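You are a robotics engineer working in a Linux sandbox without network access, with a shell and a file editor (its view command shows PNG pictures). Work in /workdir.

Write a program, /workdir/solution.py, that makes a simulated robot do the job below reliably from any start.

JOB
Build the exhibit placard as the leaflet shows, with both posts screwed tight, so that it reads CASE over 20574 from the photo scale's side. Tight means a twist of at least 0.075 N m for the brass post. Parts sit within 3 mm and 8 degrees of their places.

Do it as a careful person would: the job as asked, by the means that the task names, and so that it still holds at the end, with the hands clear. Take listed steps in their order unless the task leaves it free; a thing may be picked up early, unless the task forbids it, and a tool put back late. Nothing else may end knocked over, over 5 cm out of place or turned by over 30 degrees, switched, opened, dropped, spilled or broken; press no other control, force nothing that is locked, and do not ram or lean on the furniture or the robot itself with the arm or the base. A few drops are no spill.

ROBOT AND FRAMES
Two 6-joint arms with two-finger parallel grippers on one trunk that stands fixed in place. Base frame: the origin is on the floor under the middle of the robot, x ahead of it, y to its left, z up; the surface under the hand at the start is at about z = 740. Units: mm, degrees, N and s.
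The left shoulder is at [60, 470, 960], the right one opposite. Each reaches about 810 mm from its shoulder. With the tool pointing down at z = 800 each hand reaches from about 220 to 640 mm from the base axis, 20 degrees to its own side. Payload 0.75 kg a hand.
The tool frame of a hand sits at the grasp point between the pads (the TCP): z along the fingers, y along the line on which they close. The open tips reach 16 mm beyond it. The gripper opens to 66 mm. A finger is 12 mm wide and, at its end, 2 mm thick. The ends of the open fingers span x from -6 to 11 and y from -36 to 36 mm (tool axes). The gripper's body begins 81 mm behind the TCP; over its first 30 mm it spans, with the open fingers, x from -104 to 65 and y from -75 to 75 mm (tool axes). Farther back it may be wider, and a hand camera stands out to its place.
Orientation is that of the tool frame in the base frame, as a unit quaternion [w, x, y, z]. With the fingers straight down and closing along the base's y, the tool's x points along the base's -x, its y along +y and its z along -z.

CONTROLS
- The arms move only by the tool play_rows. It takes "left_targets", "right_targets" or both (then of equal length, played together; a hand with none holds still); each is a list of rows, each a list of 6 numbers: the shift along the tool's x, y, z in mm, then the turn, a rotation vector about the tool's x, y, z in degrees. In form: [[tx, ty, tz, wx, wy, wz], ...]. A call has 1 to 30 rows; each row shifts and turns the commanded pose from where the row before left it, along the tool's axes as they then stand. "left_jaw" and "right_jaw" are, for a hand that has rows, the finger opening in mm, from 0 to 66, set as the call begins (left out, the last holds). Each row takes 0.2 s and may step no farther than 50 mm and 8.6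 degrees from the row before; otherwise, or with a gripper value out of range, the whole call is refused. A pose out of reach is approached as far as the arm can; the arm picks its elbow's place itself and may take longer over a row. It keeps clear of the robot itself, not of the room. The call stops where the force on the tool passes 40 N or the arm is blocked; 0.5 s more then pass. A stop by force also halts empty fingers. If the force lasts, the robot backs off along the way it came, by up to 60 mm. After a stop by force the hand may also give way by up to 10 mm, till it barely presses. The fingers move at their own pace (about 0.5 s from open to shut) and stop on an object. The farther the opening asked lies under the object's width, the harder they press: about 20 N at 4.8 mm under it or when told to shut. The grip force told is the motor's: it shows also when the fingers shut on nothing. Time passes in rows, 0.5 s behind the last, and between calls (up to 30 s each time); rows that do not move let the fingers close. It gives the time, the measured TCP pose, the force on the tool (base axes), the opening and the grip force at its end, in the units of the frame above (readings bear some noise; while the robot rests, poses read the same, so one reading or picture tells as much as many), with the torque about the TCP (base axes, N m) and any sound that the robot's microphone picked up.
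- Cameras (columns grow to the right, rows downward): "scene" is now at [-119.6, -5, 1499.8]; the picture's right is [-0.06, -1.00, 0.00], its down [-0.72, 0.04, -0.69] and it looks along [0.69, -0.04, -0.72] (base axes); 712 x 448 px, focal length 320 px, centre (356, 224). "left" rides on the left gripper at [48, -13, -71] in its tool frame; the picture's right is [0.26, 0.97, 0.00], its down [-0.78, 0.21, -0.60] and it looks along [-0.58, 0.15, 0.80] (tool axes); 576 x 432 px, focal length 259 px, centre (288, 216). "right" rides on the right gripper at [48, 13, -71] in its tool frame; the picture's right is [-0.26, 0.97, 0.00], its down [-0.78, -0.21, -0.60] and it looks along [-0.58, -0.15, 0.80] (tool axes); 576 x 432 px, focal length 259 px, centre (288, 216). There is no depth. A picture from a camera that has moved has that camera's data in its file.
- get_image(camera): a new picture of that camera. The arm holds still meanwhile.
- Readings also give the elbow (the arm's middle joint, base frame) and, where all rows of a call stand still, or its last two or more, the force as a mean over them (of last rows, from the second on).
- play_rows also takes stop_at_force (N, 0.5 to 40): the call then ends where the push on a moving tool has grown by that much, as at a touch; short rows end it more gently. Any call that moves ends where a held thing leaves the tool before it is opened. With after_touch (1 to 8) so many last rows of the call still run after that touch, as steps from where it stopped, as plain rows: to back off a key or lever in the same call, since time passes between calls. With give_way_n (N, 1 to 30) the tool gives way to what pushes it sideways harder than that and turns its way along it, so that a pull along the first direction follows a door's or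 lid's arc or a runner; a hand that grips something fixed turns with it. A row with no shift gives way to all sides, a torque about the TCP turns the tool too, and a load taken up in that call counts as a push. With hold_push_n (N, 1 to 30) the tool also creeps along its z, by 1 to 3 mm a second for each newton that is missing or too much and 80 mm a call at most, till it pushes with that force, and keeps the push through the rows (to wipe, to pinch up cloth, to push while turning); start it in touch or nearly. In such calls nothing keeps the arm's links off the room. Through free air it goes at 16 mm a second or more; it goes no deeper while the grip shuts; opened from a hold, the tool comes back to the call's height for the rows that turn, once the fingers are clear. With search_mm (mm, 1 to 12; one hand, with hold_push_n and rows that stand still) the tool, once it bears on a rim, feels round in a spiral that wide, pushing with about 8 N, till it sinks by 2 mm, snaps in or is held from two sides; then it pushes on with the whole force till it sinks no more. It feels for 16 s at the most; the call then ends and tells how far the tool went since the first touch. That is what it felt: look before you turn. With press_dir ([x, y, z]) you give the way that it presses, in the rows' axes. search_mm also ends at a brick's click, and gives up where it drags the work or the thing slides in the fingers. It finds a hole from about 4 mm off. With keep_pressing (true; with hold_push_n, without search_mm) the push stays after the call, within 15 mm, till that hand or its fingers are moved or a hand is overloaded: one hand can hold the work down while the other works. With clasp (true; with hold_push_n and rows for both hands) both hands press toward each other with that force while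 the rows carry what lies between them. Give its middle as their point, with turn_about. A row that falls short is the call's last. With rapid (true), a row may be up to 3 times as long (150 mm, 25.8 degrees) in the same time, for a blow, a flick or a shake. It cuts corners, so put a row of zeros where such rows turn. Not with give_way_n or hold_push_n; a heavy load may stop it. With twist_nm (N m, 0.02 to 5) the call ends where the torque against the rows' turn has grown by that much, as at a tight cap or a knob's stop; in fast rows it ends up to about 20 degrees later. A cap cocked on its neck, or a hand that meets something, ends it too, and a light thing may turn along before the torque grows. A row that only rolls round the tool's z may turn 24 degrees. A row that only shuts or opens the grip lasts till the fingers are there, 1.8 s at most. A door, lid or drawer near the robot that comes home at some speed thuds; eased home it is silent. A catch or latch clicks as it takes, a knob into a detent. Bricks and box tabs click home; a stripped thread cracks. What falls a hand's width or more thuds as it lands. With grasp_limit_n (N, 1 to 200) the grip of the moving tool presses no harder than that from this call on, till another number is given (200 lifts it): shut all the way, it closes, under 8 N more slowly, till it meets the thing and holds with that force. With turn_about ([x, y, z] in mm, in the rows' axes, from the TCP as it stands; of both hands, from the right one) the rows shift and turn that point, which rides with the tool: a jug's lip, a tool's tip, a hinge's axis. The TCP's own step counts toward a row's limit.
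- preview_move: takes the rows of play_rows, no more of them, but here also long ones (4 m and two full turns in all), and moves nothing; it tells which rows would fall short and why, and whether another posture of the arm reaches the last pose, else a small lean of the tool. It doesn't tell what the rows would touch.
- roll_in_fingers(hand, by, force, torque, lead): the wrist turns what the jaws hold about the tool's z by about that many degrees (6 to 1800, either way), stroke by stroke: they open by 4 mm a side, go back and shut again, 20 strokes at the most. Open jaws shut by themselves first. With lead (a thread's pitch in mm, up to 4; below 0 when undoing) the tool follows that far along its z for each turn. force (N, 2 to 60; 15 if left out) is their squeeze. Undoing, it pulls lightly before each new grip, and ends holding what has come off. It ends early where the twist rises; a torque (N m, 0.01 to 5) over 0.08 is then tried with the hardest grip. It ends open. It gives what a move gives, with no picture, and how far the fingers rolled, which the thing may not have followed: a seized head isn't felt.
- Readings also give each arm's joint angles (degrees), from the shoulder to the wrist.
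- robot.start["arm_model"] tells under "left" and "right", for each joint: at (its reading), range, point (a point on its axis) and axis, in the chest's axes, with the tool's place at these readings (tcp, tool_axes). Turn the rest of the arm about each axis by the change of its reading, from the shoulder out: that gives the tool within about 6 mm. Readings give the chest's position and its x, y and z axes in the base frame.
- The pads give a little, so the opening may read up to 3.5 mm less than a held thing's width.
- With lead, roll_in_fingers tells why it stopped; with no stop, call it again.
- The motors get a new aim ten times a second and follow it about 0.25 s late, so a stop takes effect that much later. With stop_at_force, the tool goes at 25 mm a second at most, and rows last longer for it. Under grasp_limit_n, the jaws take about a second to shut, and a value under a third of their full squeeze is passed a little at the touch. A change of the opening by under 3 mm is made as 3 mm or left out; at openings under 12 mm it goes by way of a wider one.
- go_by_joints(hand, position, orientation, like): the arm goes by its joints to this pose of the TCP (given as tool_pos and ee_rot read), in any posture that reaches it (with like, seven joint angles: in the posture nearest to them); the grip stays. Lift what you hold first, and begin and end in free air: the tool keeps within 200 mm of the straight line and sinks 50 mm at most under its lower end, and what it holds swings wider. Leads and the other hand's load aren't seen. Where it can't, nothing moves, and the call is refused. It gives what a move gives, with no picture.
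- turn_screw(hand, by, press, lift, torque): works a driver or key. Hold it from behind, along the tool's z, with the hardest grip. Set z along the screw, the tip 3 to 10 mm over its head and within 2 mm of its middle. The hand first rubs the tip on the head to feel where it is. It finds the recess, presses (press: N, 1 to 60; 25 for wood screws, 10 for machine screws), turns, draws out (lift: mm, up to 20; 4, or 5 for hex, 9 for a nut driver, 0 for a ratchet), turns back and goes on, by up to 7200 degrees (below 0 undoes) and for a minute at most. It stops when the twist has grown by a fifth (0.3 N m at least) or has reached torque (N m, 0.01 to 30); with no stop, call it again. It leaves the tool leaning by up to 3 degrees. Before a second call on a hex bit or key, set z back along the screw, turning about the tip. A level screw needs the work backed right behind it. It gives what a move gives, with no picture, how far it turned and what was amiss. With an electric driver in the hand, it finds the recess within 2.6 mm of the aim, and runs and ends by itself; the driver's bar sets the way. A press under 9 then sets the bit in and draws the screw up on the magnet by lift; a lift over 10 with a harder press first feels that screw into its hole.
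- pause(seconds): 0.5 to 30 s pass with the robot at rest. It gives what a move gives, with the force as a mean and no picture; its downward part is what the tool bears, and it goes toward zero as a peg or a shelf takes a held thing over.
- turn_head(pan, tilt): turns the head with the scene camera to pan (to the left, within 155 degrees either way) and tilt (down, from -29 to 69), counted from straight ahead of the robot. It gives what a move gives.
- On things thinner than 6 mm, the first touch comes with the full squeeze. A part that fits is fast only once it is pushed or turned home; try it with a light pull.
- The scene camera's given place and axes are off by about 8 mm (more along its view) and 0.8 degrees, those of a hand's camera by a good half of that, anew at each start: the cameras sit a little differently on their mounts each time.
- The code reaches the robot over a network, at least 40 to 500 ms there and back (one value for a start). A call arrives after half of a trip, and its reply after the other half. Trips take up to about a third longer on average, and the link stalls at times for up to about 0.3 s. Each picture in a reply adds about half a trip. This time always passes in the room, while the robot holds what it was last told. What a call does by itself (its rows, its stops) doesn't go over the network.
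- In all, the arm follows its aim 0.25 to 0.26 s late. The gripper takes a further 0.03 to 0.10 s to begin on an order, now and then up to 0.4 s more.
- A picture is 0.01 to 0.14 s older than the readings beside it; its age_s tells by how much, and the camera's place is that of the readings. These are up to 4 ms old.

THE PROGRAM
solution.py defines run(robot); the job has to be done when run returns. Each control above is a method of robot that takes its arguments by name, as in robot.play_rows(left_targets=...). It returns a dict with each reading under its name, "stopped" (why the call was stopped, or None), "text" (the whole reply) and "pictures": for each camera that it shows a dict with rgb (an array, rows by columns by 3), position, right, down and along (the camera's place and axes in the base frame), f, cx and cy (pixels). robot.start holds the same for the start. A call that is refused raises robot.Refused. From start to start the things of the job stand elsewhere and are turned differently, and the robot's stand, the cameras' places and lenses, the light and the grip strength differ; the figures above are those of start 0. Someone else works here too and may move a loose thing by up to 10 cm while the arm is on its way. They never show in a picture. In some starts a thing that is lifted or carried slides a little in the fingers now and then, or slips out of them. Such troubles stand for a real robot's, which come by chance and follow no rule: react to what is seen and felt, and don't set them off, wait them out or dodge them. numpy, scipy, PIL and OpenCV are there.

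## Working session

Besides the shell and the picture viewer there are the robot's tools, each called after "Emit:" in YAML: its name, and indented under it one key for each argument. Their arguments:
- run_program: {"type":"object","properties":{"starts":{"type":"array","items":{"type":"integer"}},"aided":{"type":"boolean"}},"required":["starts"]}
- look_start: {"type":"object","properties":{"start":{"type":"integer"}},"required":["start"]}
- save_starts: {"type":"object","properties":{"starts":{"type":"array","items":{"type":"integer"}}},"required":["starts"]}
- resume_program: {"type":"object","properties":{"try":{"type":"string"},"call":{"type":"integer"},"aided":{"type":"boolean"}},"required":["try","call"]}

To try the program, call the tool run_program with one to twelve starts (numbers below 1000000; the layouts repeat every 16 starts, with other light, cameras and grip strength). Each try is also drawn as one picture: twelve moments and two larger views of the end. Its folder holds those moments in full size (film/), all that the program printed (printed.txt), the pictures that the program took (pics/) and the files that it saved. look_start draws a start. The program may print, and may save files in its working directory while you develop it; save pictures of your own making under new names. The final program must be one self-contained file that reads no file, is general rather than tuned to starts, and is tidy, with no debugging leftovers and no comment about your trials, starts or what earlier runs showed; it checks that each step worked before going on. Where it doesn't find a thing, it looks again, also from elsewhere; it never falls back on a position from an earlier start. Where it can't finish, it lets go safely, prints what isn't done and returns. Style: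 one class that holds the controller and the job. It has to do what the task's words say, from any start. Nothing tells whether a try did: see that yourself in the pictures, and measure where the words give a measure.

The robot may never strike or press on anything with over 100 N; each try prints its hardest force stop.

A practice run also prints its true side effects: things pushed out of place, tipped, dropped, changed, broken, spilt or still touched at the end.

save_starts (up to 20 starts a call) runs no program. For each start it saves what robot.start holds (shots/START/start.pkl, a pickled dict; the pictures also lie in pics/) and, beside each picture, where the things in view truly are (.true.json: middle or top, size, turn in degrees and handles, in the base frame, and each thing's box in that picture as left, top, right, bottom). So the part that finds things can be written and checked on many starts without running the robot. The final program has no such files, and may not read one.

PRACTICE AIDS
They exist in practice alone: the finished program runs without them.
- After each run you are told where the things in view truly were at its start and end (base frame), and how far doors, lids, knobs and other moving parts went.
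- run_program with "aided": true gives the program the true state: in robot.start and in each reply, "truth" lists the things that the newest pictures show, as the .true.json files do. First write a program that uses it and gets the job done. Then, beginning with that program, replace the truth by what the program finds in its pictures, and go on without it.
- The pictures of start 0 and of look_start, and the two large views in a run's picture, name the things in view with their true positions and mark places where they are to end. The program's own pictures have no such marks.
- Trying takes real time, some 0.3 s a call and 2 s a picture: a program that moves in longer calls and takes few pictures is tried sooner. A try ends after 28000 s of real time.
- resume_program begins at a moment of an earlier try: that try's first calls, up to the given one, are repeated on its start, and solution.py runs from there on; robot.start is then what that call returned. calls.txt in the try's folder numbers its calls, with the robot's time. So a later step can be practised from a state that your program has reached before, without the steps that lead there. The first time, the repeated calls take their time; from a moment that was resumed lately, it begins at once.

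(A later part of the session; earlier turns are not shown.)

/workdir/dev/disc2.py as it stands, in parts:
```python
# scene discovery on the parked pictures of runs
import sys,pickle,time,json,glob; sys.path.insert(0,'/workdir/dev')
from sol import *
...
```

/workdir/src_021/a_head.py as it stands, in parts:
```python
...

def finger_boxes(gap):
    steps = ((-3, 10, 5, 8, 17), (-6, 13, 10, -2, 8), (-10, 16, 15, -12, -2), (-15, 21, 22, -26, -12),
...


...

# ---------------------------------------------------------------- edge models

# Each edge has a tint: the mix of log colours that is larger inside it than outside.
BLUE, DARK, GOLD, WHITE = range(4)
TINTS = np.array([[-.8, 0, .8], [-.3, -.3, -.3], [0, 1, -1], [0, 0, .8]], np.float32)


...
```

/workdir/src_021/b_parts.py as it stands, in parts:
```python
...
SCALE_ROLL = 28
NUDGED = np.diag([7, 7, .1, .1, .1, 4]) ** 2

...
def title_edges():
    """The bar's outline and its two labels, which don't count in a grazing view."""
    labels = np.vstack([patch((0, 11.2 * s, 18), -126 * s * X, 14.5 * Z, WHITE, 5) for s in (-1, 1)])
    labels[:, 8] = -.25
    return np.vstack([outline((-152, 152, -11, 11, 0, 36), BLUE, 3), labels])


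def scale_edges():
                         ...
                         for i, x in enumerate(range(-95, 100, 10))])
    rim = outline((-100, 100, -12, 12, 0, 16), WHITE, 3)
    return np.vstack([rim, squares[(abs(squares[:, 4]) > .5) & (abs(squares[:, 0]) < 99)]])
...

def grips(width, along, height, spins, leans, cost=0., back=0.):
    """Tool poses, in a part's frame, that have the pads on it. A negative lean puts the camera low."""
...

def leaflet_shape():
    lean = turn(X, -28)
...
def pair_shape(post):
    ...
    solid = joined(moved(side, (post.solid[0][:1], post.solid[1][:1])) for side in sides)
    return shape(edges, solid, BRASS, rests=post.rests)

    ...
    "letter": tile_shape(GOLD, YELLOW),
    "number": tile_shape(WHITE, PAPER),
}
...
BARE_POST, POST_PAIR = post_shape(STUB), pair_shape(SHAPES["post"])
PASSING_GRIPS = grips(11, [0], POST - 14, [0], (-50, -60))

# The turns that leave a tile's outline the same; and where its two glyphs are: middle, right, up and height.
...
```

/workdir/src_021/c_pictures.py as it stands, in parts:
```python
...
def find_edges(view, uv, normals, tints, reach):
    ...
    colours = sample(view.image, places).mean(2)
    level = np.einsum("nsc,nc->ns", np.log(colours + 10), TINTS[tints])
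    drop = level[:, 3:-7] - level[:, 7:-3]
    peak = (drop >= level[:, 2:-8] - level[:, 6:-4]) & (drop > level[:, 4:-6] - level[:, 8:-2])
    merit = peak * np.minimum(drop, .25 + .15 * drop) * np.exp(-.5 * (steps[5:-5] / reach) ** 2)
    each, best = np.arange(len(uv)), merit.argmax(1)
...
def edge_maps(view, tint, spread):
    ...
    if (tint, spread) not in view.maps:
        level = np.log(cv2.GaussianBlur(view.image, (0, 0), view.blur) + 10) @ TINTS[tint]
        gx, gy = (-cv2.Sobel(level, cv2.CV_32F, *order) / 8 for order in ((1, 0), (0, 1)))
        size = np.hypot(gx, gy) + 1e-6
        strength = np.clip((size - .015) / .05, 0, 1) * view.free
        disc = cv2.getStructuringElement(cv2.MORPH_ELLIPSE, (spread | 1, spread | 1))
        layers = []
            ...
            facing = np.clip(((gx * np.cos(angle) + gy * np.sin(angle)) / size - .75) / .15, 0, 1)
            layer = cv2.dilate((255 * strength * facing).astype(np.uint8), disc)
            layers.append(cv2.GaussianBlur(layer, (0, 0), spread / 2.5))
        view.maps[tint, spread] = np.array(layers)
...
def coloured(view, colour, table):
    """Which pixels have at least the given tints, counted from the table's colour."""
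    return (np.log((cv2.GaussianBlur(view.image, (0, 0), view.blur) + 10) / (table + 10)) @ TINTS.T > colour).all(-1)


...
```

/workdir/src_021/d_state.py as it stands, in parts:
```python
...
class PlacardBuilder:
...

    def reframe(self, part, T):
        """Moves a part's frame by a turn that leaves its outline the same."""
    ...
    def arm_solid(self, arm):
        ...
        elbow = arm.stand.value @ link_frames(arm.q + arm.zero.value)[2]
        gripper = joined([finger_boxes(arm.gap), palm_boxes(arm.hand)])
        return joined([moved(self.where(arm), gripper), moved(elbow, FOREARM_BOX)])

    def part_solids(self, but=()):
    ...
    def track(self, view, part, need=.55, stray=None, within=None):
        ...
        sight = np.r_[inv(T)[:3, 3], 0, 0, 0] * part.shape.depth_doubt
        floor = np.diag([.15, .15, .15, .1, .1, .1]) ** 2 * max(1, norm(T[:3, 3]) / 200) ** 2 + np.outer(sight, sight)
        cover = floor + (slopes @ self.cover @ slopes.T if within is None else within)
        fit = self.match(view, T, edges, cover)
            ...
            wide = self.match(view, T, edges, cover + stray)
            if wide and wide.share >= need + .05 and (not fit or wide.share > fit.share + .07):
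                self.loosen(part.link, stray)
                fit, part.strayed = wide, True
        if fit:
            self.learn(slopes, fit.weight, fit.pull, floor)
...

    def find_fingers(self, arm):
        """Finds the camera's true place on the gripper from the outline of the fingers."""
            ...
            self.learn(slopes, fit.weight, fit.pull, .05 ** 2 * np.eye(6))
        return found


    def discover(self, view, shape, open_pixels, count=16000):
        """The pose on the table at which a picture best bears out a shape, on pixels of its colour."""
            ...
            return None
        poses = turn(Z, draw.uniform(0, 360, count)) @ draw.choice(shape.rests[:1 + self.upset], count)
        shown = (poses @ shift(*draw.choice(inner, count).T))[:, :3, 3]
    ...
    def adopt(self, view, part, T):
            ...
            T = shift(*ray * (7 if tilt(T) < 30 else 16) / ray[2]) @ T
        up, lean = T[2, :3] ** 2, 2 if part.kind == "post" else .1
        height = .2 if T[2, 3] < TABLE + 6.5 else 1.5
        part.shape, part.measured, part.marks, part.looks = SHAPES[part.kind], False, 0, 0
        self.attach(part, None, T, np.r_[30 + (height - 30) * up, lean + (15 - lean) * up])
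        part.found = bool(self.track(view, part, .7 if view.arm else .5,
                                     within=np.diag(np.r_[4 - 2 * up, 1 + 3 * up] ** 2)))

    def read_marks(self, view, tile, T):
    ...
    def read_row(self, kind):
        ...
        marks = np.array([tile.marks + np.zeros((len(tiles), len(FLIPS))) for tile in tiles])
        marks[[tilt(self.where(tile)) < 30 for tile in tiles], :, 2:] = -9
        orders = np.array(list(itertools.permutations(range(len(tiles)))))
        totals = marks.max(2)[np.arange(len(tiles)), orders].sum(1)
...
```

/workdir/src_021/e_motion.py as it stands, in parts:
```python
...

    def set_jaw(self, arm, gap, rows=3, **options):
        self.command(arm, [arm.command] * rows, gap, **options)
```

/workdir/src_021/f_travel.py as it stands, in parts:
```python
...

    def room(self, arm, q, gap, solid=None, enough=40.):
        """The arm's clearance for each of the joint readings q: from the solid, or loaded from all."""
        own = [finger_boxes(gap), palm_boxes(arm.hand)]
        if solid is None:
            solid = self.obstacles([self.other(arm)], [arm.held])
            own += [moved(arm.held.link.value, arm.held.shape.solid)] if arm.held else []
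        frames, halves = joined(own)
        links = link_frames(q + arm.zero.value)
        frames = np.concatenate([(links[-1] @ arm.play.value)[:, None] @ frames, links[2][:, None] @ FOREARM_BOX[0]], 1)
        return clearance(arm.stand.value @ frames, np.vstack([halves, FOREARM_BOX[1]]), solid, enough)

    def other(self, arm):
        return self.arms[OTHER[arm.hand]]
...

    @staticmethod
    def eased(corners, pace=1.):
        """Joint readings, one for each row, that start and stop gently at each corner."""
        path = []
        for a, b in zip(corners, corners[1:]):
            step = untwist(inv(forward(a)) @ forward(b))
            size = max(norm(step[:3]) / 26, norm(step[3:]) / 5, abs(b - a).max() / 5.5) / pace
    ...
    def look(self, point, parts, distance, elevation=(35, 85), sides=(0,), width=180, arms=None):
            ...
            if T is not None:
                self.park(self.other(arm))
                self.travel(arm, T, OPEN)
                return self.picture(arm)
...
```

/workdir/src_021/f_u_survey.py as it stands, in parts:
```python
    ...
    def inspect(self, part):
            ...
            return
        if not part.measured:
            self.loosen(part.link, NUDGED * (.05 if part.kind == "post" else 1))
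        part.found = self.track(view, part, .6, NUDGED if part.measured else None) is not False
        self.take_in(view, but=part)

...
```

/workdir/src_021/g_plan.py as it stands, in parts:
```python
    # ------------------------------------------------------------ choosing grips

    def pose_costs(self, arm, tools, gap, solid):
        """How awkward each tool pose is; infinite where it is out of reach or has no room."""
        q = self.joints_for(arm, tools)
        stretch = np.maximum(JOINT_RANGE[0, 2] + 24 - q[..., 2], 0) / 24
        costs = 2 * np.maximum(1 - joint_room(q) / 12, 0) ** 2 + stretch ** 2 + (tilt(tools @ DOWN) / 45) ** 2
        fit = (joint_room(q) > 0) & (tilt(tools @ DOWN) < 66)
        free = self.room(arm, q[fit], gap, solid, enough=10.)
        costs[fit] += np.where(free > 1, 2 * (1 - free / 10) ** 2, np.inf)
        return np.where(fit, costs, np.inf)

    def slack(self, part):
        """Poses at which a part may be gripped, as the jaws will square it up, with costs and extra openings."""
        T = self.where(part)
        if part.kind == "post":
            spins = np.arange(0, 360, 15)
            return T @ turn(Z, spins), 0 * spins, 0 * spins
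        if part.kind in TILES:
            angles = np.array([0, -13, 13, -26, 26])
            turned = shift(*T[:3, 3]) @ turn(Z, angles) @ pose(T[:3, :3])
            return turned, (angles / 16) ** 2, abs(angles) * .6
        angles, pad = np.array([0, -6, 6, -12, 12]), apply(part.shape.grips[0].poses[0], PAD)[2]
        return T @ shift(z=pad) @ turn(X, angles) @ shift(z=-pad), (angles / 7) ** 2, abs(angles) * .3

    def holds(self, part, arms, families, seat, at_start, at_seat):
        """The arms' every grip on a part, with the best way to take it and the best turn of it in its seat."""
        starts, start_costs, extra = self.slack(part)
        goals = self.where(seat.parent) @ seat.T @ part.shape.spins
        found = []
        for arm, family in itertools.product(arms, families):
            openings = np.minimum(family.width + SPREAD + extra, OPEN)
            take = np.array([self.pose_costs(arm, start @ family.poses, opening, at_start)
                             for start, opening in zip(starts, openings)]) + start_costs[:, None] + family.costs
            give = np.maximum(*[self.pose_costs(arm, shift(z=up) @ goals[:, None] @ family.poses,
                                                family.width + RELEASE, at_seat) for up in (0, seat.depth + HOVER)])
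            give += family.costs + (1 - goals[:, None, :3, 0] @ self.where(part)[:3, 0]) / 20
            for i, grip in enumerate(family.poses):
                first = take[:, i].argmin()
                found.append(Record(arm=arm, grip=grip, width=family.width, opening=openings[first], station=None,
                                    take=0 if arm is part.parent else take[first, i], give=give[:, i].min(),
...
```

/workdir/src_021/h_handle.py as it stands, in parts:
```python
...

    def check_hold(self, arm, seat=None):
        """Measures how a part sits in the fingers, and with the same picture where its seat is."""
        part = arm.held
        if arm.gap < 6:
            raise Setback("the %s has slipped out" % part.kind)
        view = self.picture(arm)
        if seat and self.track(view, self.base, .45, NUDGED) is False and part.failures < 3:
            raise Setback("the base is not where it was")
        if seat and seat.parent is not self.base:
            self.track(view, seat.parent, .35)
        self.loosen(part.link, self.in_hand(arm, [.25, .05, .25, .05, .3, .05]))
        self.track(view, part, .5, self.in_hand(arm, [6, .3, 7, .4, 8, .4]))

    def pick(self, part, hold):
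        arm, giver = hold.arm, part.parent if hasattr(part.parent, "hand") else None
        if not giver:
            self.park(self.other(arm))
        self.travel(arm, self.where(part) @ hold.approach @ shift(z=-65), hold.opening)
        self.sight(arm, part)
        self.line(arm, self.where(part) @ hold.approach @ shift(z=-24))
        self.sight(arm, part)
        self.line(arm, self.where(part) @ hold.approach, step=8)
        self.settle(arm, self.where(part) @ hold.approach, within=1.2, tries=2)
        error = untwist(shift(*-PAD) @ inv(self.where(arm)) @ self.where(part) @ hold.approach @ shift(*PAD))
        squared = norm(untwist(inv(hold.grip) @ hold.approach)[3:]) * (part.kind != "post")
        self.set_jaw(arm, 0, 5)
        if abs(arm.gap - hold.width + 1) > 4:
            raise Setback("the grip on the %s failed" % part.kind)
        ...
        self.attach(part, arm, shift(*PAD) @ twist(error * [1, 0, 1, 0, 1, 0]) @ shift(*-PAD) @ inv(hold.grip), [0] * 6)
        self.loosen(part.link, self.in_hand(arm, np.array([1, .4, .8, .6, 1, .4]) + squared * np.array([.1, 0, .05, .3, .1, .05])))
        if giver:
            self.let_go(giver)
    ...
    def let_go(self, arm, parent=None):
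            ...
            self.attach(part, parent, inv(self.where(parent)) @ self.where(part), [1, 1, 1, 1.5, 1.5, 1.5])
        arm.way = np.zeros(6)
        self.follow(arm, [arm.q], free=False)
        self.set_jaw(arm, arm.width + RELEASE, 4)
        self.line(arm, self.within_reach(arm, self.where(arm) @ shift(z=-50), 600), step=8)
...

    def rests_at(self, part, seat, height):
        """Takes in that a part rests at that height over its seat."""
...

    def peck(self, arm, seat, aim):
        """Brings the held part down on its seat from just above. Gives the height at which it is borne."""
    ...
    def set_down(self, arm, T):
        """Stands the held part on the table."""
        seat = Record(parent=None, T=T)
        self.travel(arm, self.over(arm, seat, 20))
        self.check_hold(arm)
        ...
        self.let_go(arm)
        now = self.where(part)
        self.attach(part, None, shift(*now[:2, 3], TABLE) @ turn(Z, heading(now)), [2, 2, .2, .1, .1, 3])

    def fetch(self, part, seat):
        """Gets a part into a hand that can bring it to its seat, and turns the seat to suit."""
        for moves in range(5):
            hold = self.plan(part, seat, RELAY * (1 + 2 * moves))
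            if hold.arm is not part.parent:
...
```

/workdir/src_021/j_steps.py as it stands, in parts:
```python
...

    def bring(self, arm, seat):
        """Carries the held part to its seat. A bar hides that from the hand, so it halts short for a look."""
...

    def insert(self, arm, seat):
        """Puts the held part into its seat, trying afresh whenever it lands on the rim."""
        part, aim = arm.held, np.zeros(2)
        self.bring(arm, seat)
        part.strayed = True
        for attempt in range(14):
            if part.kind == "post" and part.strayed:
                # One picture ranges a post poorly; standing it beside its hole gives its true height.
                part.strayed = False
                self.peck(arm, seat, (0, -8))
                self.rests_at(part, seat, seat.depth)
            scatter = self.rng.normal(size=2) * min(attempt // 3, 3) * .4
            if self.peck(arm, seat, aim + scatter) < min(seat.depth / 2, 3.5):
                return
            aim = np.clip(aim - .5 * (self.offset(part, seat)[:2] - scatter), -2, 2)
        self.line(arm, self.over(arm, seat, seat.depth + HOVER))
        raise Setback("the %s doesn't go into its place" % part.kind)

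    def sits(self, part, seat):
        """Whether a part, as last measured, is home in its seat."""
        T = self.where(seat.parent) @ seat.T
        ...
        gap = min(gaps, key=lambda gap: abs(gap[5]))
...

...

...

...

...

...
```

```bash
cd /workdir && cat > /tmp/ed1.py <<'E'
import sys; sys.path.insert(0,'/workdir/dev')
from sub import sub,cut
cut('src/a_head.py','def finger_boxes(gap):','# ---------------------------------------------------------------- edge models','''def gripper_boxes(hand, gap):
    """Boxes round the fingers, the palm and the camera in the tool's frame, for each opening."""
    steps = ((-3, 10, 5, 8, 17), (-6, 13, 10, -2, 8), (-10, 16, 15, -12, -2), (-15, 21, 22, -26, -12),
             (-24, 31, 29, -75, -26))
    fingers = [(x0, x1, 0, s * thick, z0, z1) for x0, x1, thick, z0, z1 in steps for s in (-1, 1)]
    palm = [(-16, 35, -76, 76, -101, -75), (28, 68, -SIDE[hand], -25 * SIDE[hand], -93, -68),
            (-50, 50, -60, 60, -125, -81), (-80, -50, -46, 46, -145, -87), (-109, -80, -30, 30, -145, -93),
            (-42, 42, -42, 42, -235, -125)]
    spread = np.multiply.outer(gap, [-.5, .5] * len(steps) + [0] * len(palm))
    return moved(shift(y=spread), boxes(*fingers, *palm))


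''')
sub('src/a_head.py',('''# Each edge has a tint: the mix of log colours that is larger inside it than outside.
BLUE, DARK, GOLD, WHITE = range(4)
TINTS = np.array([[-.8, 0, .8], [-.3, -.3, -.3], [0, 1, -1], [0, 0, .8]], np.float32)
''','''# Each edge has a tint: a mix of log colours that is larger inside it than outside. A grey edge may
# show by either of two mixes, as the thing can be in light or in shade.
BLUE, DARK, GOLD, WHITE, GREY = range(5)
MIXES = np.array([[-.8, 0, .8], [-.3, -.3, -.3], [0, 1, -1], [0, 0, .8]], np.float32)
TINTS = MIXES[[[BLUE, BLUE], [DARK, DARK], [GOLD, GOLD], [WHITE, WHITE], [WHITE, BLUE]]]
'''))
sub('src/c_pictures.py',
('''    level = np.einsum("nsc,nc->ns", np.log(colours + 10), TINTS[tints])
    drop = level[:, 3:-7] - level[:, 7:-3]
    peak = (drop >= level[:, 2:-8] - level[:, 6:-4]) & (drop > level[:, 4:-6] - level[:, 8:-2])
''','''    level = np.einsum("nsc,nmc->nsm", np.log(colours + 10), TINTS[tints])
    drops = (level[:, 2:-6] - level[:, 6:-2]).max(2)
    drop = drops[:, 1:-1]
    peak = (drop >= drops[:, :-2]) & (drop > drops[:, 2:])
'''),
('''        level = np.log(cv2.GaussianBlur(view.image, (0, 0), view.blur) + 10) @ TINTS[tint]
''','''        level = np.log(cv2.GaussianBlur(view.image, (0, 0), view.blur) + 10) @ TINTS[tint].T
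'''),
('''        strength = np.clip((size - .015) / .05, 0, 1) * view.free
''','''        strength = np.clip((size - .015) / .05, 0, 1) * view.free[..., None]
'''),
('''            layer = cv2.dilate((255 * strength * facing).astype(np.uint8), disc)
''','''            layer = (255 * strength * facing).astype(np.uint8)
            layer = cv2.dilate(np.maximum(layer[..., 0], layer[..., 1]), disc)
'''),
('''    return (np.log((cv2.GaussianBlur(view.image, (0, 0), view.blur) + 10) / (table + 10)) @ TINTS.T > colour).all(-1)
''','''    smooth = cv2.GaussianBlur(view.image, (0, 0), view.blur)
    return (np.log((smooth + 10) / (table + 10)) @ MIXES.T > colour).all(-1)
'''))
sub('src/d_state.py',('''        gripper = joined([finger_boxes(arm.gap), palm_boxes(arm.hand)])
        return joined([moved(self.where(arm), gripper), moved(elbow, FOREARM_BOX)])
''','''        return joined([moved(self.where(arm), gripper_boxes(arm.hand, arm.gap)), moved(elbow, FOREARM_BOX)])
'''))
cut('src/f_travel.py','    def room(self','    def other(self','''    def room(self, arm, q, gap, solid=None, enough=40.):
        """The arm's clearance for each of the joint readings q: from the solid, or loaded from all."""
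        links = link_frames(q + arm.zero.value)
        tools = (arm.stand.value @ links[-1] @ arm.play.value)[:, None]
        own = [moved(tools, gripper_boxes(arm.hand, gap)), moved(arm.stand.value @ links[2][:, None], FOREARM_BOX)]
        if solid is None:
            solid = self.obstacles([self.other(arm)], [arm.held])
            own += [moved(tools @ arm.held.link.value, arm.held.shape.solid)] if arm.held else []
        frames, halves = zip(*own)
        return clearance(np.concatenate(frames, 1), np.vstack(halves), solid, enough)

''')

cut('src/b_parts.py','def grips(width','def leaflet_shape','''def title_edges_placeholder():
    pass


''') if False else None
cut('src/b_parts.py','def grips(width','def leaflet_shape','''def grips(width, along, height, spins, leans, cost=0., back=0., rest=np.eye(4)):
    """Tool poses, in a part's frame, with the pads on it as it lies in a rest. A negative lean puts the camera low."""
    x, spin, lean = grid(along, spins, leans)
    poses = inv(rest) @ shift(x, 0, height) @ turn(Z, spin) @ turn(Y, lean) @ DOWN @ shift(*-PAD - back * Z)
    return poses, np.full(len(x), width), cost + abs(x) / 25 + np.maximum(lean, 0) / 60


def lying(span, axis, angles):
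    """The poses in which a box lies on the table when it is turned about an axis."""
    (frame,), (half,) = boxes(span)
    turns = turn(axis, angles)
    return shift(z=abs(turns[:, 2, :3]) @ half) @ turns @ inv(frame)


def shape(edges, solid, colour, families=(), spins=(0, 180), rests=(np.eye(4),), passes=(), depth_doubt=.002,
          nearness=(190, 250)):
    """What is known of a kind of part.

    `colour` is the least of each mix that it has over the table, and the share of it that has them.
    `spins` are the turns that leave it the same, `rests` the ways it may lie, the usual one first, and
    `passes` the rolls at which one hand may pass it to the other. `depth_doubt` tells how well one
    picture ranges it, and `nearness` how far off to look at it.
    """
    return Record(edges=edges, solid=solid, colour=np.array(colour[:4]), fill=colour[4], spins=turn(Z, spins),
                  grips=[np.concatenate(column) for column in zip(*families)], rests=np.array(rests),
                  passes=turn(X, passes), depth_doubt=depth_doubt, nearness=nearness)


def bar_shape(edges, length, width, height, colour, pad):
    span = (-length / 2, length / 2, -width / 2, width / 2, 0, height)
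    rests = lying(span, X, [0, 90, 180, 270])
    families = [grips(width, (-22, 0, 22), pad, (0, 180), range(-35, 36, 7))]
    families += [grips(across, (-30, 0, 30), max(up - 11, 15), (0, 180), (-28, -14, 0, 14, 28), cost=2, rest=rest)
                 for rest, (across, up) in zip(rests[1:], ((height, width), (width, height), (height, width)))]
    return shape(edges, boxes(span), colour, families, rests=rests, passes=(45, 135, 225, 315))


def tile_shape(tint, colour):
    span = (-20, 20, -6, 6, 0, 50)
    standing, flat = lying(span, Y, [0, 90, 180, 270]), lying(span, X, [90, 270])
    families = [grips(12, [0], 38, (0, 180), range(-50, 51, 10)),
                grips(12, (-9, 0, 9), 44, (0, 180), range(-50, 51, 10), cost=1),
                grips(40, [0], 38, (90, 270), range(-60, 61, 15), cost=1.5, back=7)]
    families += [grips(12, [0], pad, (0, 180), range(-50, 51, 25), cost=2, rest=rest)
                 for rest, pad in zip(standing[1:], (28, 38, 28))]
    families += [grips(40, [0], 6, (90, 270), (-20, 0, 20), cost=2, back=8, rest=rest) for rest in flat]
    return shape(outline(span, tint, 2, 1.5), boxes(span), colour, families, [0], [*standing, *flat],
                 depth_doubt=.008, nearness=(130, 170))


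def post_shape(foot):
    spins = range(0, 360, 15)
    families = [grips(16, [0], 45, spins, (-30, -40, -50)), grips(11, [0], POST - 14, spins, (-50, -60), cost=1),
                grips(16, [0], 38, spins, (-52, -62, -80, -100), cost=2, back=7)]
    solid = boxes((-6, 6, -6, 6, foot - STUB, POST), (-8, 8, -8, 8, foot, SHOULDER))
    rests = [shift(z=6), shift(z=8) @ turn(Y, 91) @ shift(z=-SHOULDER)]
    return shape(post_edges(foot), solid, BRASS, families, spins, rests, (0, 0, 30, 60), .025, (150, 200))


''')
sub('src/b_parts.py',
('PASSING_GRIPS = grips(11, [0], POST - 14, [0], (-50, -60))\n',''),
('''    rim = outline((-100, 100, -12, 12, 0, 16), WHITE, 3)''','''    rim = outline((-100, 100, -12, 12, 0, 16), GREY, 3)'''),
('''"number": tile_shape(WHITE, PAPER)''','''"number": tile_shape(GREY, PAPER)'''),
('''    """The bar's outline and its two labels, which don't count in a grazing view."""''','''    """The bar's outline, its sockets, and its two labels, which don't count in a grazing view."""'''),
('''    return np.vstack([outline((-152, 152, -11, 11, 0, 36), BLUE, 3), labels])''','''    sockets = [ring((s * HOLE, 0, 0), 6.5, DARK, 24, -Z) for s in (-1, 1)]
    return np.vstack([outline((-152, 152, -11, 11, 0, 36), BLUE, 3), labels] + sockets)'''),
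('rests=post.rests)','rests=post.rests[:1])'),
('NUDGED = np.diag([7, 7, .1, .1, .1, 4]) ** 2','NUDGED = np.array([7, 7, .1, .1, .1, 4])'),
)
E
python3 /tmp/ed1.py && grep -n "NUDGED\|strayed\|finger_boxes\|palm_boxes" src/*
```

```text
src/b_parts.py:25:NUDGED = np.array([7, 7, .1, .1, .1, 4])
src/d_state.py:28:                             found=False, measured=False, placed=False, strayed=False, marks=0, looks=0, failures=0,
src/d_state.py:213:                fit, part.strayed = wide, True
src/f_u_survey.py:36:            self.loosen(part.link, NUDGED * (.05 if part.kind == "post" else 1))
src/f_u_survey.py:37:        part.found = self.track(view, part, .6, NUDGED if part.measured else None) is not False
src/h_handle.py:5:        if self.track(self.picture(arm), part, .5, NUDGED) is False:
src/h_handle.py:19:        if seat and self.track(view, self.base, .45, NUDGED) is False and part.failures < 3:
src/j_steps.py:22:        part.strayed = True
src/j_steps.py:24:            if part.kind == "post" and part.strayed:
src/j_steps.py:26:                part.strayed = False
src/j_steps.py:50:                self.track(view, self.base, stray=NUDGED)
src/j_steps.py:98:        self.track(self.picture(arm), seat.parent, stray=NUDGED)
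src/j_steps.py:118:        self.track(self.picture(arm), seat.parent, stray=NUDGED)
src/j_steps.py:206:            if view and self.track(view, self.base, .5, NUDGED):
```

```bash
cd /workdir && cat > /tmp/ed2.py <<'E'
import sys; sys.path.insert(0,'/workdir/dev')
from sub import sub,cut
sub('src/d_state.py',
('''                             found=False, measured=False, placed=False, strayed=False, marks=0, looks=0, failures=0,
                             turned=0, twist=0)''','''                             found=False, measured=False, placed=False, astray=False, marks=0, looks=0,
                             failures=0, turned=0, twist=0)'''),
('''    def reframe(self, part, T):''','''    def levelled(self, part, sigmas):
        """The covariance of a part for errors given in the world's axes."""
        carry = np.kron(np.eye(2), self.where(part)[:3, :3].T) * sigmas
        return carry @ carry.T

    def stand_at(self, part, T, sigmas):
        """From now on the part stands by itself, at about T."""
        self.attach(part, None, T, np.zeros(6))
        self.loosen(part.link, self.levelled(part, sigmas))

    def reframe(self, part, T):'''),
('''        floor = np.diag([.15, .15, .15, .1, .1, .1]) ** 2 * max(1, norm(T[:3, 3]) / 200) ** 2 + np.outer(sight, sight)
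''','''        nod = np.r_[0, 0, 0, unit(np.cross(Z, sight[:3]))] * (5 if part.kind == "post" else 0)
        floor = (np.diag([.15, .15, .15, .1, .1, .1]) ** 2 * max(1, norm(T[:3, 3]) / 200) ** 2
                 + np.outer(sight, sight) + np.outer(nod, nod))
'''),
('''            if wide and wide.share >= need + .05 and (not fit or wide.share > fit.share + .07):
                self.loosen(part.link, stray)
                fit, part.strayed = wide, True
''','''            if wide and wide.count >= 24 and wide.share > (fit.share + .07 + 3 / wide.count if fit else need + .05):
                self.loosen(part.link, stray)
                fit = wide
'''),
('''    def find_fingers(self, arm):''','''    def relocate(self, view, part, need=.5):
        """Tracks a part that may have been nudged."""
        return self.track(view, part, need, self.levelled(part, NUDGED))

    def find_fingers(self, arm):'''),
('''        return found


    def discover''','''        return found

    def discover'''),
('''        up, lean = T[2, :3] ** 2, 2 if part.kind == "post" else .1
        height = .2 if T[2, 3] < TABLE + 6.5 else 1.5
        part.shape, part.measured, part.marks, part.looks = SHAPES[part.kind], False, 0, 0
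        self.attach(part, None, T, np.r_[30 + (height - 30) * up, lean + (15 - lean) * up])
        part.found = bool(self.track(view, part, .7 if view.arm else .5,
                                     within=np.diag(np.r_[4 - 2 * up, 1 + 3 * up] ** 2)))
''','''        lean, height = 2 if part.kind == "post" else .1, .2 if T[2, 3] < TABLE + 6.5 else 1.5
        part.shape, part.measured, part.marks, part.looks = SHAPES[part.kind], False, 0, 0
        self.stand_at(part, T, [30, 30, height, lean, lean, 15])
        part.found = bool(self.track(view, part, .7 if view.arm else .5, within=self.levelled(part, [4, 4, 2, 1, 1, 4])))
'''),
('draw.choice(shape.rests[:1 + self.upset], count)','draw.choice(shape.rests if self.upset else shape.rests[:1], count)'),
('''        marks[[tilt(self.where(tile)) < 30 for tile in tiles], :, 2:] = -9
''','''        marks[[not tile.astray for tile in tiles], :, 2:] = -9
'''))
sub('src/f_u_survey.py',
('''        if not part.measured:
            self.loosen(part.link, NUDGED * (.05 if part.kind == "post" else 1))
        part.found = self.track(view, part, .6, NUDGED if part.measured else None) is not False
''','''        if not part.measured:
            self.loosen(part.link, self.levelled(part, NUDGED * (.22 if part.kind == "post" else 1)))
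        part.found = (self.relocate if part.measured else self.track)(view, part, .6) is not False
'''))
sub('src/f_travel.py',('''                self.park(self.other(arm))
                self.travel(arm, T, OPEN)''','''                if not any(part is self.other(arm).held for part in parts):
                    self.park(self.other(arm))
                self.travel(arm, T, OPEN)'''))
sub('src/e_motion.py',('''        self.command(arm, [arm.command] * rows, gap, **options)
''','''        self.command(arm, [arm.command] * rows, gap, **options)

    def relax(self, arm):
        """Takes the lead out of the command, so that the arm neither presses nor creeps."""
        arm.way = np.zeros(6)
        self.follow(arm, [arm.q], free=False)
'''),('def set_jaw(self, arm, gap, rows=3, **options):','def set_jaw(self, arm, gap, rows=3):'),('* rows, gap, **options)','* rows, gap)'))

open('/workdir/src/g_plan.py','w').write('''    # ------------------------------------------------------------ choosing grips

    def pose_costs(self, arm, tools, gaps, solid):
        """How awkward each tool pose is; infinite where it is out of reach or has no room."""
        lean = tilt(tools @ DOWN)
        costs, fit = np.full(lean.shape, np.inf), lean < 66
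        q = self.joints_for(arm, tools[fit])
        reached = joint_room(q) > 0
        fit[fit], q = reached, q[reached]
        free = self.room(arm, q, np.broadcast_to(gaps, fit.shape)[fit], solid, enough=10.)
        stretch = np.maximum(JOINT_RANGE[0, 2] + 24 - q[:, 2], 0) / 24
        costs[fit] = (2 * np.maximum(1 - joint_room(q) / 12, 0) ** 2 + stretch ** 2 + (lean[fit] / 45) ** 2
                      + np.where(free > 1, 2 * (1 - free / 10) ** 2, np.inf))
        return costs

    def slack(self, part, poses):
        """Grips turned askew by as much as the jaws will square up, with their costs and extra openings."""
        if part.kind in TILES:
            axis, angles, usual, widening = self.where(part)[2, :3], np.array([0, -13, 13, -26, 26]), 16, .6
        else:
            axis, angles, usual, widening = X, np.array([0, -6, 6, -12, 12, -20, 20] if part.kind in BARS else [0]), 7, .3
        pads = pose(place=apply(poses, PAD))
        angles = angles[:, None]
        return pads @ turn(axis, angles) @ inv(pads) @ poses, (angles / usual) ** 2, abs(angles) * widening

    def holds(self, part, seat, at_start, at_seat):
        """The arms' every grip on a part, with the best way to take it and the best turn of it in its seat."""
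        T, goals, found = self.where(part), self.where(seat.parent) @ seat.T @ part.shape.spins, []
        for arm in self.arms.values():
            poses, widths, costs = part.shape.grips
            if arm.held is part:
                poses, widths, costs = np.vstack([poses, [inv(part.link.value)]]), np.r_[widths, arm.width], np.r_[costs, 0]
            approaches, askew, extra = self.slack(part, poses)
            openings = np.minimum(widths + SPREAD + extra, OPEN)
            take = self.pose_costs(arm, T @ approaches, openings, at_start) + askew + costs
            if arm.held is part:
                take[:], take[0, -1] = np.inf, 0
            elif self.other(arm).held is part:
                take += 2 if len(part.shape.passes) else np.inf
            give = np.maximum(*[self.pose_costs(arm, shift(z=up) @ goals[:, None] @ poses, widths + RELEASE, at_seat)
                                for up in (0, seat.depth + HOVER)])
            give += costs + (1 - goals[:, None, :3, 0] @ T[:3, 0]) / 20
            # A post goes into its hole held by the collar, and a bar from above.
            give[:, (widths < 12) | (tilt(poses @ DOWN) > 66)] = np.inf
            found += [Record(arm=arm, grip=poses[i], width=widths[i], cost=costs[i], station=None, aloft=False,
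                             take=take[first, i], approach=approaches[first, i], opening=openings[first, i],
                             give=give[last, i], spin=part.shape.spins[last])
                      for i, (first, last) in enumerate(zip(take.argmin(0), give.argmin(0)))]
        return found

    def stations(self, part, aloft=False):
        """Poses in which a part could rest on a free piece of the table, or be passed from hand to hand."""
        draw, count, shape = self.rng.uniform, 3000, part.shape
        if aloft:
            places = shift(draw(280, 440, count), draw(-90, 90, count), TABLE + draw(130, 230, count))
            ways = self.rng.choice(shape.passes, count)
        else:
            places = shift(draw(235, 600, count), draw(-420, 520, count), TABLE)
            rests = shape.rests[1:] if part.kind == "post" else np.vstack([shape.rests[[0, 0, 0]], shape.rests])
            ways = self.rng.choice(rests, count)
        poses = places @ turn(Z, draw(-180, 180, count)) @ ways
        frames, halves = moved(poses[:, None], shape.solid)
        free = clearance(frames, halves, joined([KITS, self.stand, self.part_solids(but=[part])])) > 22
        nearest = (frames[..., 0, 3] - (abs(frames[..., 0, :3]) * halves).sum(-1)).min(1)
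        return poses[free & (nearest > 240)][:250 if aloft else 800]

    @staticmethod
    def clashes(giver, takers):
        """For each taker's hold, infinity if the giver's hand is in its way."""
        frames, halves = gripper_boxes(takers[0].arm.hand, np.array([hold.width + SPREAD for hold in takers]))
        solid = moved(giver.grip, gripper_boxes(giver.arm.hand, giver.width + RELEASE))
        free = clearance(np.array([hold.grip for hold in takers])[:, None] @ frames, halves, solid, 20.)
        return np.where(free > 10, 2 - free / 10, np.inf)

    def detours(self, part, holds, relay, solid):
        """For each hold, the cost of the best way on to the seat that begins with a station, and that station."""
        grounded = self.stations(part)
        stations = np.vstack([grounded, self.stations(part, aloft=True)]) if len(part.shape.passes) else grounded
        aloft = np.arange(len(stations)) >= len(grounded)
        tolls = relay + 4 * (tilt(stations) > 5) * (~aloft | (part.kind != "post"))
        reach = np.array([self.pose_costs(hold.arm, stations @ hold.grip, hold.width + SPREAD, solid) for hold in holds])
        give, extra = np.array([[hold.give, hold.cost] for hold in holds]).T
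        passing = np.flatnonzero(np.isfinite(reach[:, aloft]).any(1))
        takers = {i: [k for k in passing if holds[k].arm is not holds[i].arm] for i in passing}
        clashes = {i: self.clashes(holds[i], [holds[k] for k in takers[i]]) for i in passing if takers[i]}
        costs = np.full(reach.shape, np.inf)
        for _ in range(3):
            taken = reach + (np.minimum(give, costs.min(1)) + extra)[:, None]
            onward = np.tile(np.where(aloft, np.inf, taken.min(0)), (len(holds), 1))
            for i, clash in clashes.items():
                onward[i, aloft] = (taken[takers[i]][:, aloft] + clash[:, None]).min(0)
            costs = tolls + reach + onward
        return costs.min(1), stations[costs.argmin(1)], aloft[costs.argmin(1)]

    def plan(self, part, seat, relay=RELAY, later=None):
        """The hold for a part's next move: to its seat, or else to a station on the way there.

        `relay` is the cost of a station. With `later`, the obstacles as they will be at the part's turn,
        the move is always to a station.
        """
        now = self.obstacles([], [part])
        holds = self.holds(part, seat, self.obstacles([arm for arm in self.arms.values() if arm.held is part], [part]),
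                           later or now)
        take, give = np.array([[hold.take, hold.give] for hold in holds]).T
        totals = take + (np.inf if later else give)
        best, least = holds[totals.argmin()], totals.min()
        if least > relay + take.min() + give.min() + 1:
            costs, stations, aloft = self.detours(part, holds, relay, joined([now, later or boxes()]))
            first = (take + costs).argmin()
            if take[first] + costs[first] < least:
                best, least = holds[first], take[first] + costs[first]
                best.station, best.aloft = stations[first], aloft[first]
        if not np.isfinite(least):
            raise Setback("no grip on the %s can be reached" % part.kind)
        return best

''')

sub('src/h_handle.py',
('if self.track(self.picture(arm), part, .5, NUDGED) is False:','if self.relocate(self.picture(arm), part) is False:'),
('''        squared = norm(untwist(inv(hold.grip) @ hold.approach)[3:]) * (part.kind != "post")
''','''        askew = norm(untwist(inv(hold.grip) @ hold.approach)[3:])
'''),
('''        self.loosen(part.link, self.in_hand(arm, np.array([1, .4, .8, .6, 1, .4]) + squared * np.array([.1, 0, .05, .3, .1, .05])))
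''','''        sigmas = np.array([1, .4, .8, .6, 4 if part.kind == "post" else 1, .4])
        self.loosen(part.link, self.in_hand(arm, sigmas + askew * np.array([.1, 0, .05, .3, .1, .05])))
'''),
('''        arm.way = np.zeros(6)
        self.follow(arm, [arm.q], free=False)
''','''        self.relax(arm)
'''),
('''        now = self.where(part)
        self.attach(part, None, shift(*now[:2, 3], TABLE) @ turn(Z, heading(now)), [2, 2, .2, .1, .1, 3])
''','''        self.stand_at(part, shift(*(self.where(part) - T)[:2, 3]) @ T, [2, 2, .2, .1, .1, 3])
'''),
('"""Stands the held part on the table."""','"""Leaves the held part on the table."""'),
('for moves in range(5):','for moves in range(7):'),
('RELAY * (1 + 2 * moves)','RELAY * (1 + moves)'),
('''            if part.kind == "post":
                self.travel(hold.arm, hold.station''','''            if hold.aloft:
                self.park(self.other(hold.arm))
                self.travel(hold.arm, hold.station'''),
('''        seat = Record(parent=None, T=T)
''','''        seat = self.seat(None, T, 0)
        self.park(self.other(arm))
'''))
cut('src/h_handle.py','    def check_hold(','    def pick(','''    def check_hold(self, arm, seat=None):
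        """Measures how a part sits in the fingers, and with the same pictures where its seat is."""
        part = arm.held
        if arm.gap < 6:
            raise Setback("the %s has slipped out" % part.kind)
        self.loosen(part.link, self.in_hand(arm, [.25, .05, .25, .05, .3, .05]))
        seen = []
        for eye in [*seat.watchers, arm] if seat else [arm]:
            view = self.picture(eye)
            if seat:
                seen.append(self.relocate(view, self.base, .45))
            if seat and seat.parent is not self.base:
                self.track(view, seat.parent, .35)
            self.track(view, part, .5, self.in_hand(arm, [6, .3, 7, .4, 8, .4]))
        if False in seen and True not in seen and part.failures < 3:
            raise Setback("the base is not where it was")

    def watch(self, arm, seat):
        """Has the free hand's camera look on from the side, as the holder's own sees depth poorly."""
        foot = self.where(arm.held)[:3, 3]
        eye = apply(self.where(arm), arm.mount.value[:3, 3]) - foot
        view = self.look(foot + 25 * Z, [arm.held, self.base], (160, 230), (22, 45),
                         np.arctan2(eye[1], eye[0]) / RAD + np.array([-90, 90]), 30)
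        seat.watchers = [view and view.arm]
        self.check_hold(arm, seat)

''')
cut('src/h_handle.py','    def rests_at(','    def peck(','')
cut('src/j_steps.py','    @staticmethod\n    def seat(','    def bring(','''    @staticmethod
    def seat(parent, T, depth):
        """A place on a part; what goes there comes straight down into it by `depth`."""
        return Record(parent=parent, T=T, depth=depth, watchers=[])

''')
cut('src/j_steps.py','    def insert(','    def plan_stroke(','''    def insert(self, arm, seat):
        """Puts the held part into its seat, trying afresh whenever it lands on the rim."""
        part, aim = arm.held, np.zeros(2)
        self.bring(arm, seat)
        for attempt in range(14):
            if attempt == (0 if part.kind == "post" else 4):
                self.line(arm, self.over(arm, seat, seat.depth + 10))
                self.watch(arm, seat)
            scatter = self.rng.normal(size=2) * min(attempt // 3, 3) * .4
            if self.peck(arm, seat, aim + scatter) < min(seat.depth / 2, 3.5):
                return
            aim = np.clip(aim - .5 * (self.offset(part, seat)[:2] - scatter), -2, 2)
        self.line(arm, self.over(arm, seat, seat.depth + HOVER))
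        raise Setback("the %s doesn't go into its place" % part.kind)

    def draw_forward(self, arm, seat):
        """Slides the scale's front edge up to the frame, so that its back edge has room to drop in."""
        for pull in (3.5, 5, 6.5, 8):
            self.line(arm, self.over(arm, seat, -3, (0, -pull)), step=2, free=False)
            self.check_hold(arm, seat)
            if self.offset(arm.held, seat)[1] < -1.6:
                return

    def sits(self, part, seat):
        """Whether a part, as last measured, is home in its seat."""
        T = self.where(seat.parent) @ seat.T
        gaps = [abs(untwist(inv(T @ spin) @ self.where(part))) for spin in part.shape.spins]
        gap = min(gaps, key=lambda gap: gap[5])
        height = self.offset(part, seat)[2] + gap[4] * RAD * part.shape.solid[1][0, 0] * .9
        return norm(gap[:2]) < 5 and height < (3 if part.kind in ("post", "scale") else 4.5) and gap[3:].max() < 8

    def confirm(self, part, seat, arm=None):
        """Checks that a part is in its seat: with the hand that just let it go, and if need be with more looks."""
        part.placed = bool(arm and self.track(self.picture(arm), part, .5)) and self.sits(part, seat)
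        for side in (-130, -50):
            if part.placed:
                return
            view = self.look(self.middle(part), [part, self.base], part.shape.nearness, (30, 65),
                             [heading(self.where(self.base)) + side], 35)
            if view:
                self.relocate(view, self.base)
                self.loosen(part.link, [3, 3, 3, 5, 2, 2])
                part.found = self.track(view, part, .5) is not False
            part.placed = part.found and self.sits(part, seat)
        if not part.placed:
            part.turned = 0
            self.stand_at(part, self.where(part), [2, 2, 2, 3, 3, 3])
            raise Setback("the %s isn't in its place" % part.kind)

    def put(self, part, seat):
        """Fetches a part and leaves it in its seat."""
        entry = self.entry(part, seat)
        arm = self.fetch(part, entry)
        if part.kind in TILES:
            place = part.place
            self.read_row(part.kind)
            if part.place != place or part.flip:
                raise Setback("the tile was misread")
        self.insert(arm, entry)
        if part.kind == "scale":
            self.draw_forward(arm, entry)
        self.let_go(arm, seat.parent)
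        if part.kind == "scale":
            self.attach(part, seat.parent, seat.T, [1.5, 1.5, 1.5, 6, 1, .6])
        self.confirm(part, seat, arm)

''')
cut('src/j_steps.py','    @staticmethod\n    def tilted(','    def early_moves(','''    def entry(self, part, seat):
        """Where a part is let go. The hand must lean away from the title, so the scale goes in by its front edge."""
        tilted = shift(0, -9, 0) @ turn(X, SCALE_ROLL) @ shift(0, 12, 0) if part.kind == "scale" else np.eye(4)
        return self.seat(seat.parent, seat.T @ tilted, seat.depth)

''')
sub('src/j_steps.py',
('self.track(self.picture(arm), seat.parent, stray=NUDGED)','self.relocate(self.picture(arm), seat.parent, .55)'),
('self.track(view, self.base, .5, NUDGED)','self.relocate(view, self.base)'),
('''        self.set_jaw(arm, 0, 4)
        if abs(arm.gap - width) > 2.5:''','''        self.relax(arm)
        self.set_jaw(arm, 0, 4)
        if abs(arm.gap - width) > 2.5:'''),
('''        path = inverse(forward(arm.q + zero) @ inv(tools[0]) @ tools[1:]) - zero
''','''        # The stroke aims a little down, so that it never draws the post out of its thread.
        path = inverse(forward(arm.q + zero) @ inv(tools[0]) @ shift(z=-2) @ tools[1:]) - zero
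'''),
('''            seat = self.tilted(task.seat) if task.part.kind == "scale" else task.seat
            holds = self.holds(task.part, self.arms.values(), task.part.shape.grips, seat, later, later)
            cost = min(hold.take for hold in holds)
''','''            seat = self.entry(task.part, task.seat)
            cost = min(hold.take for hold in self.holds(task.part, seat, later, later))
'''),
('''            if hold and hold.take < cost - 1:''','''            if hold and hold.take < cost - 1 and not hold.aloft:'''),
('''                task.seat.parent, task.seat.T = rail, shift(0, -ROW, -rail_foot) @ task.seat.T
''','''                facing = turn(Z, 180 * (rail.link.value[0, 0] < 0))
                task.seat.parent, task.seat.T = rail, facing @ shift(0, -ROW, -rail_foot) @ task.seat.T
'''))
E
python3 /tmp/ed2.py && grep -n "offset\|def over" src/h_handle.py
```

```text
74:    def over(self, arm, seat, height, aim=(0, 0)):
78:    def offset(self, part, seat):
85:        offset = self.offset(part, seat)
86:        return offset[2] + abs(offset[4]) * RAD * part.shape.solid[1][0, 0] * .9
90:        wanted = height = self.offset(arm.held, seat)[2]
95:            height = self.offset(arm.held, seat)[2]
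```

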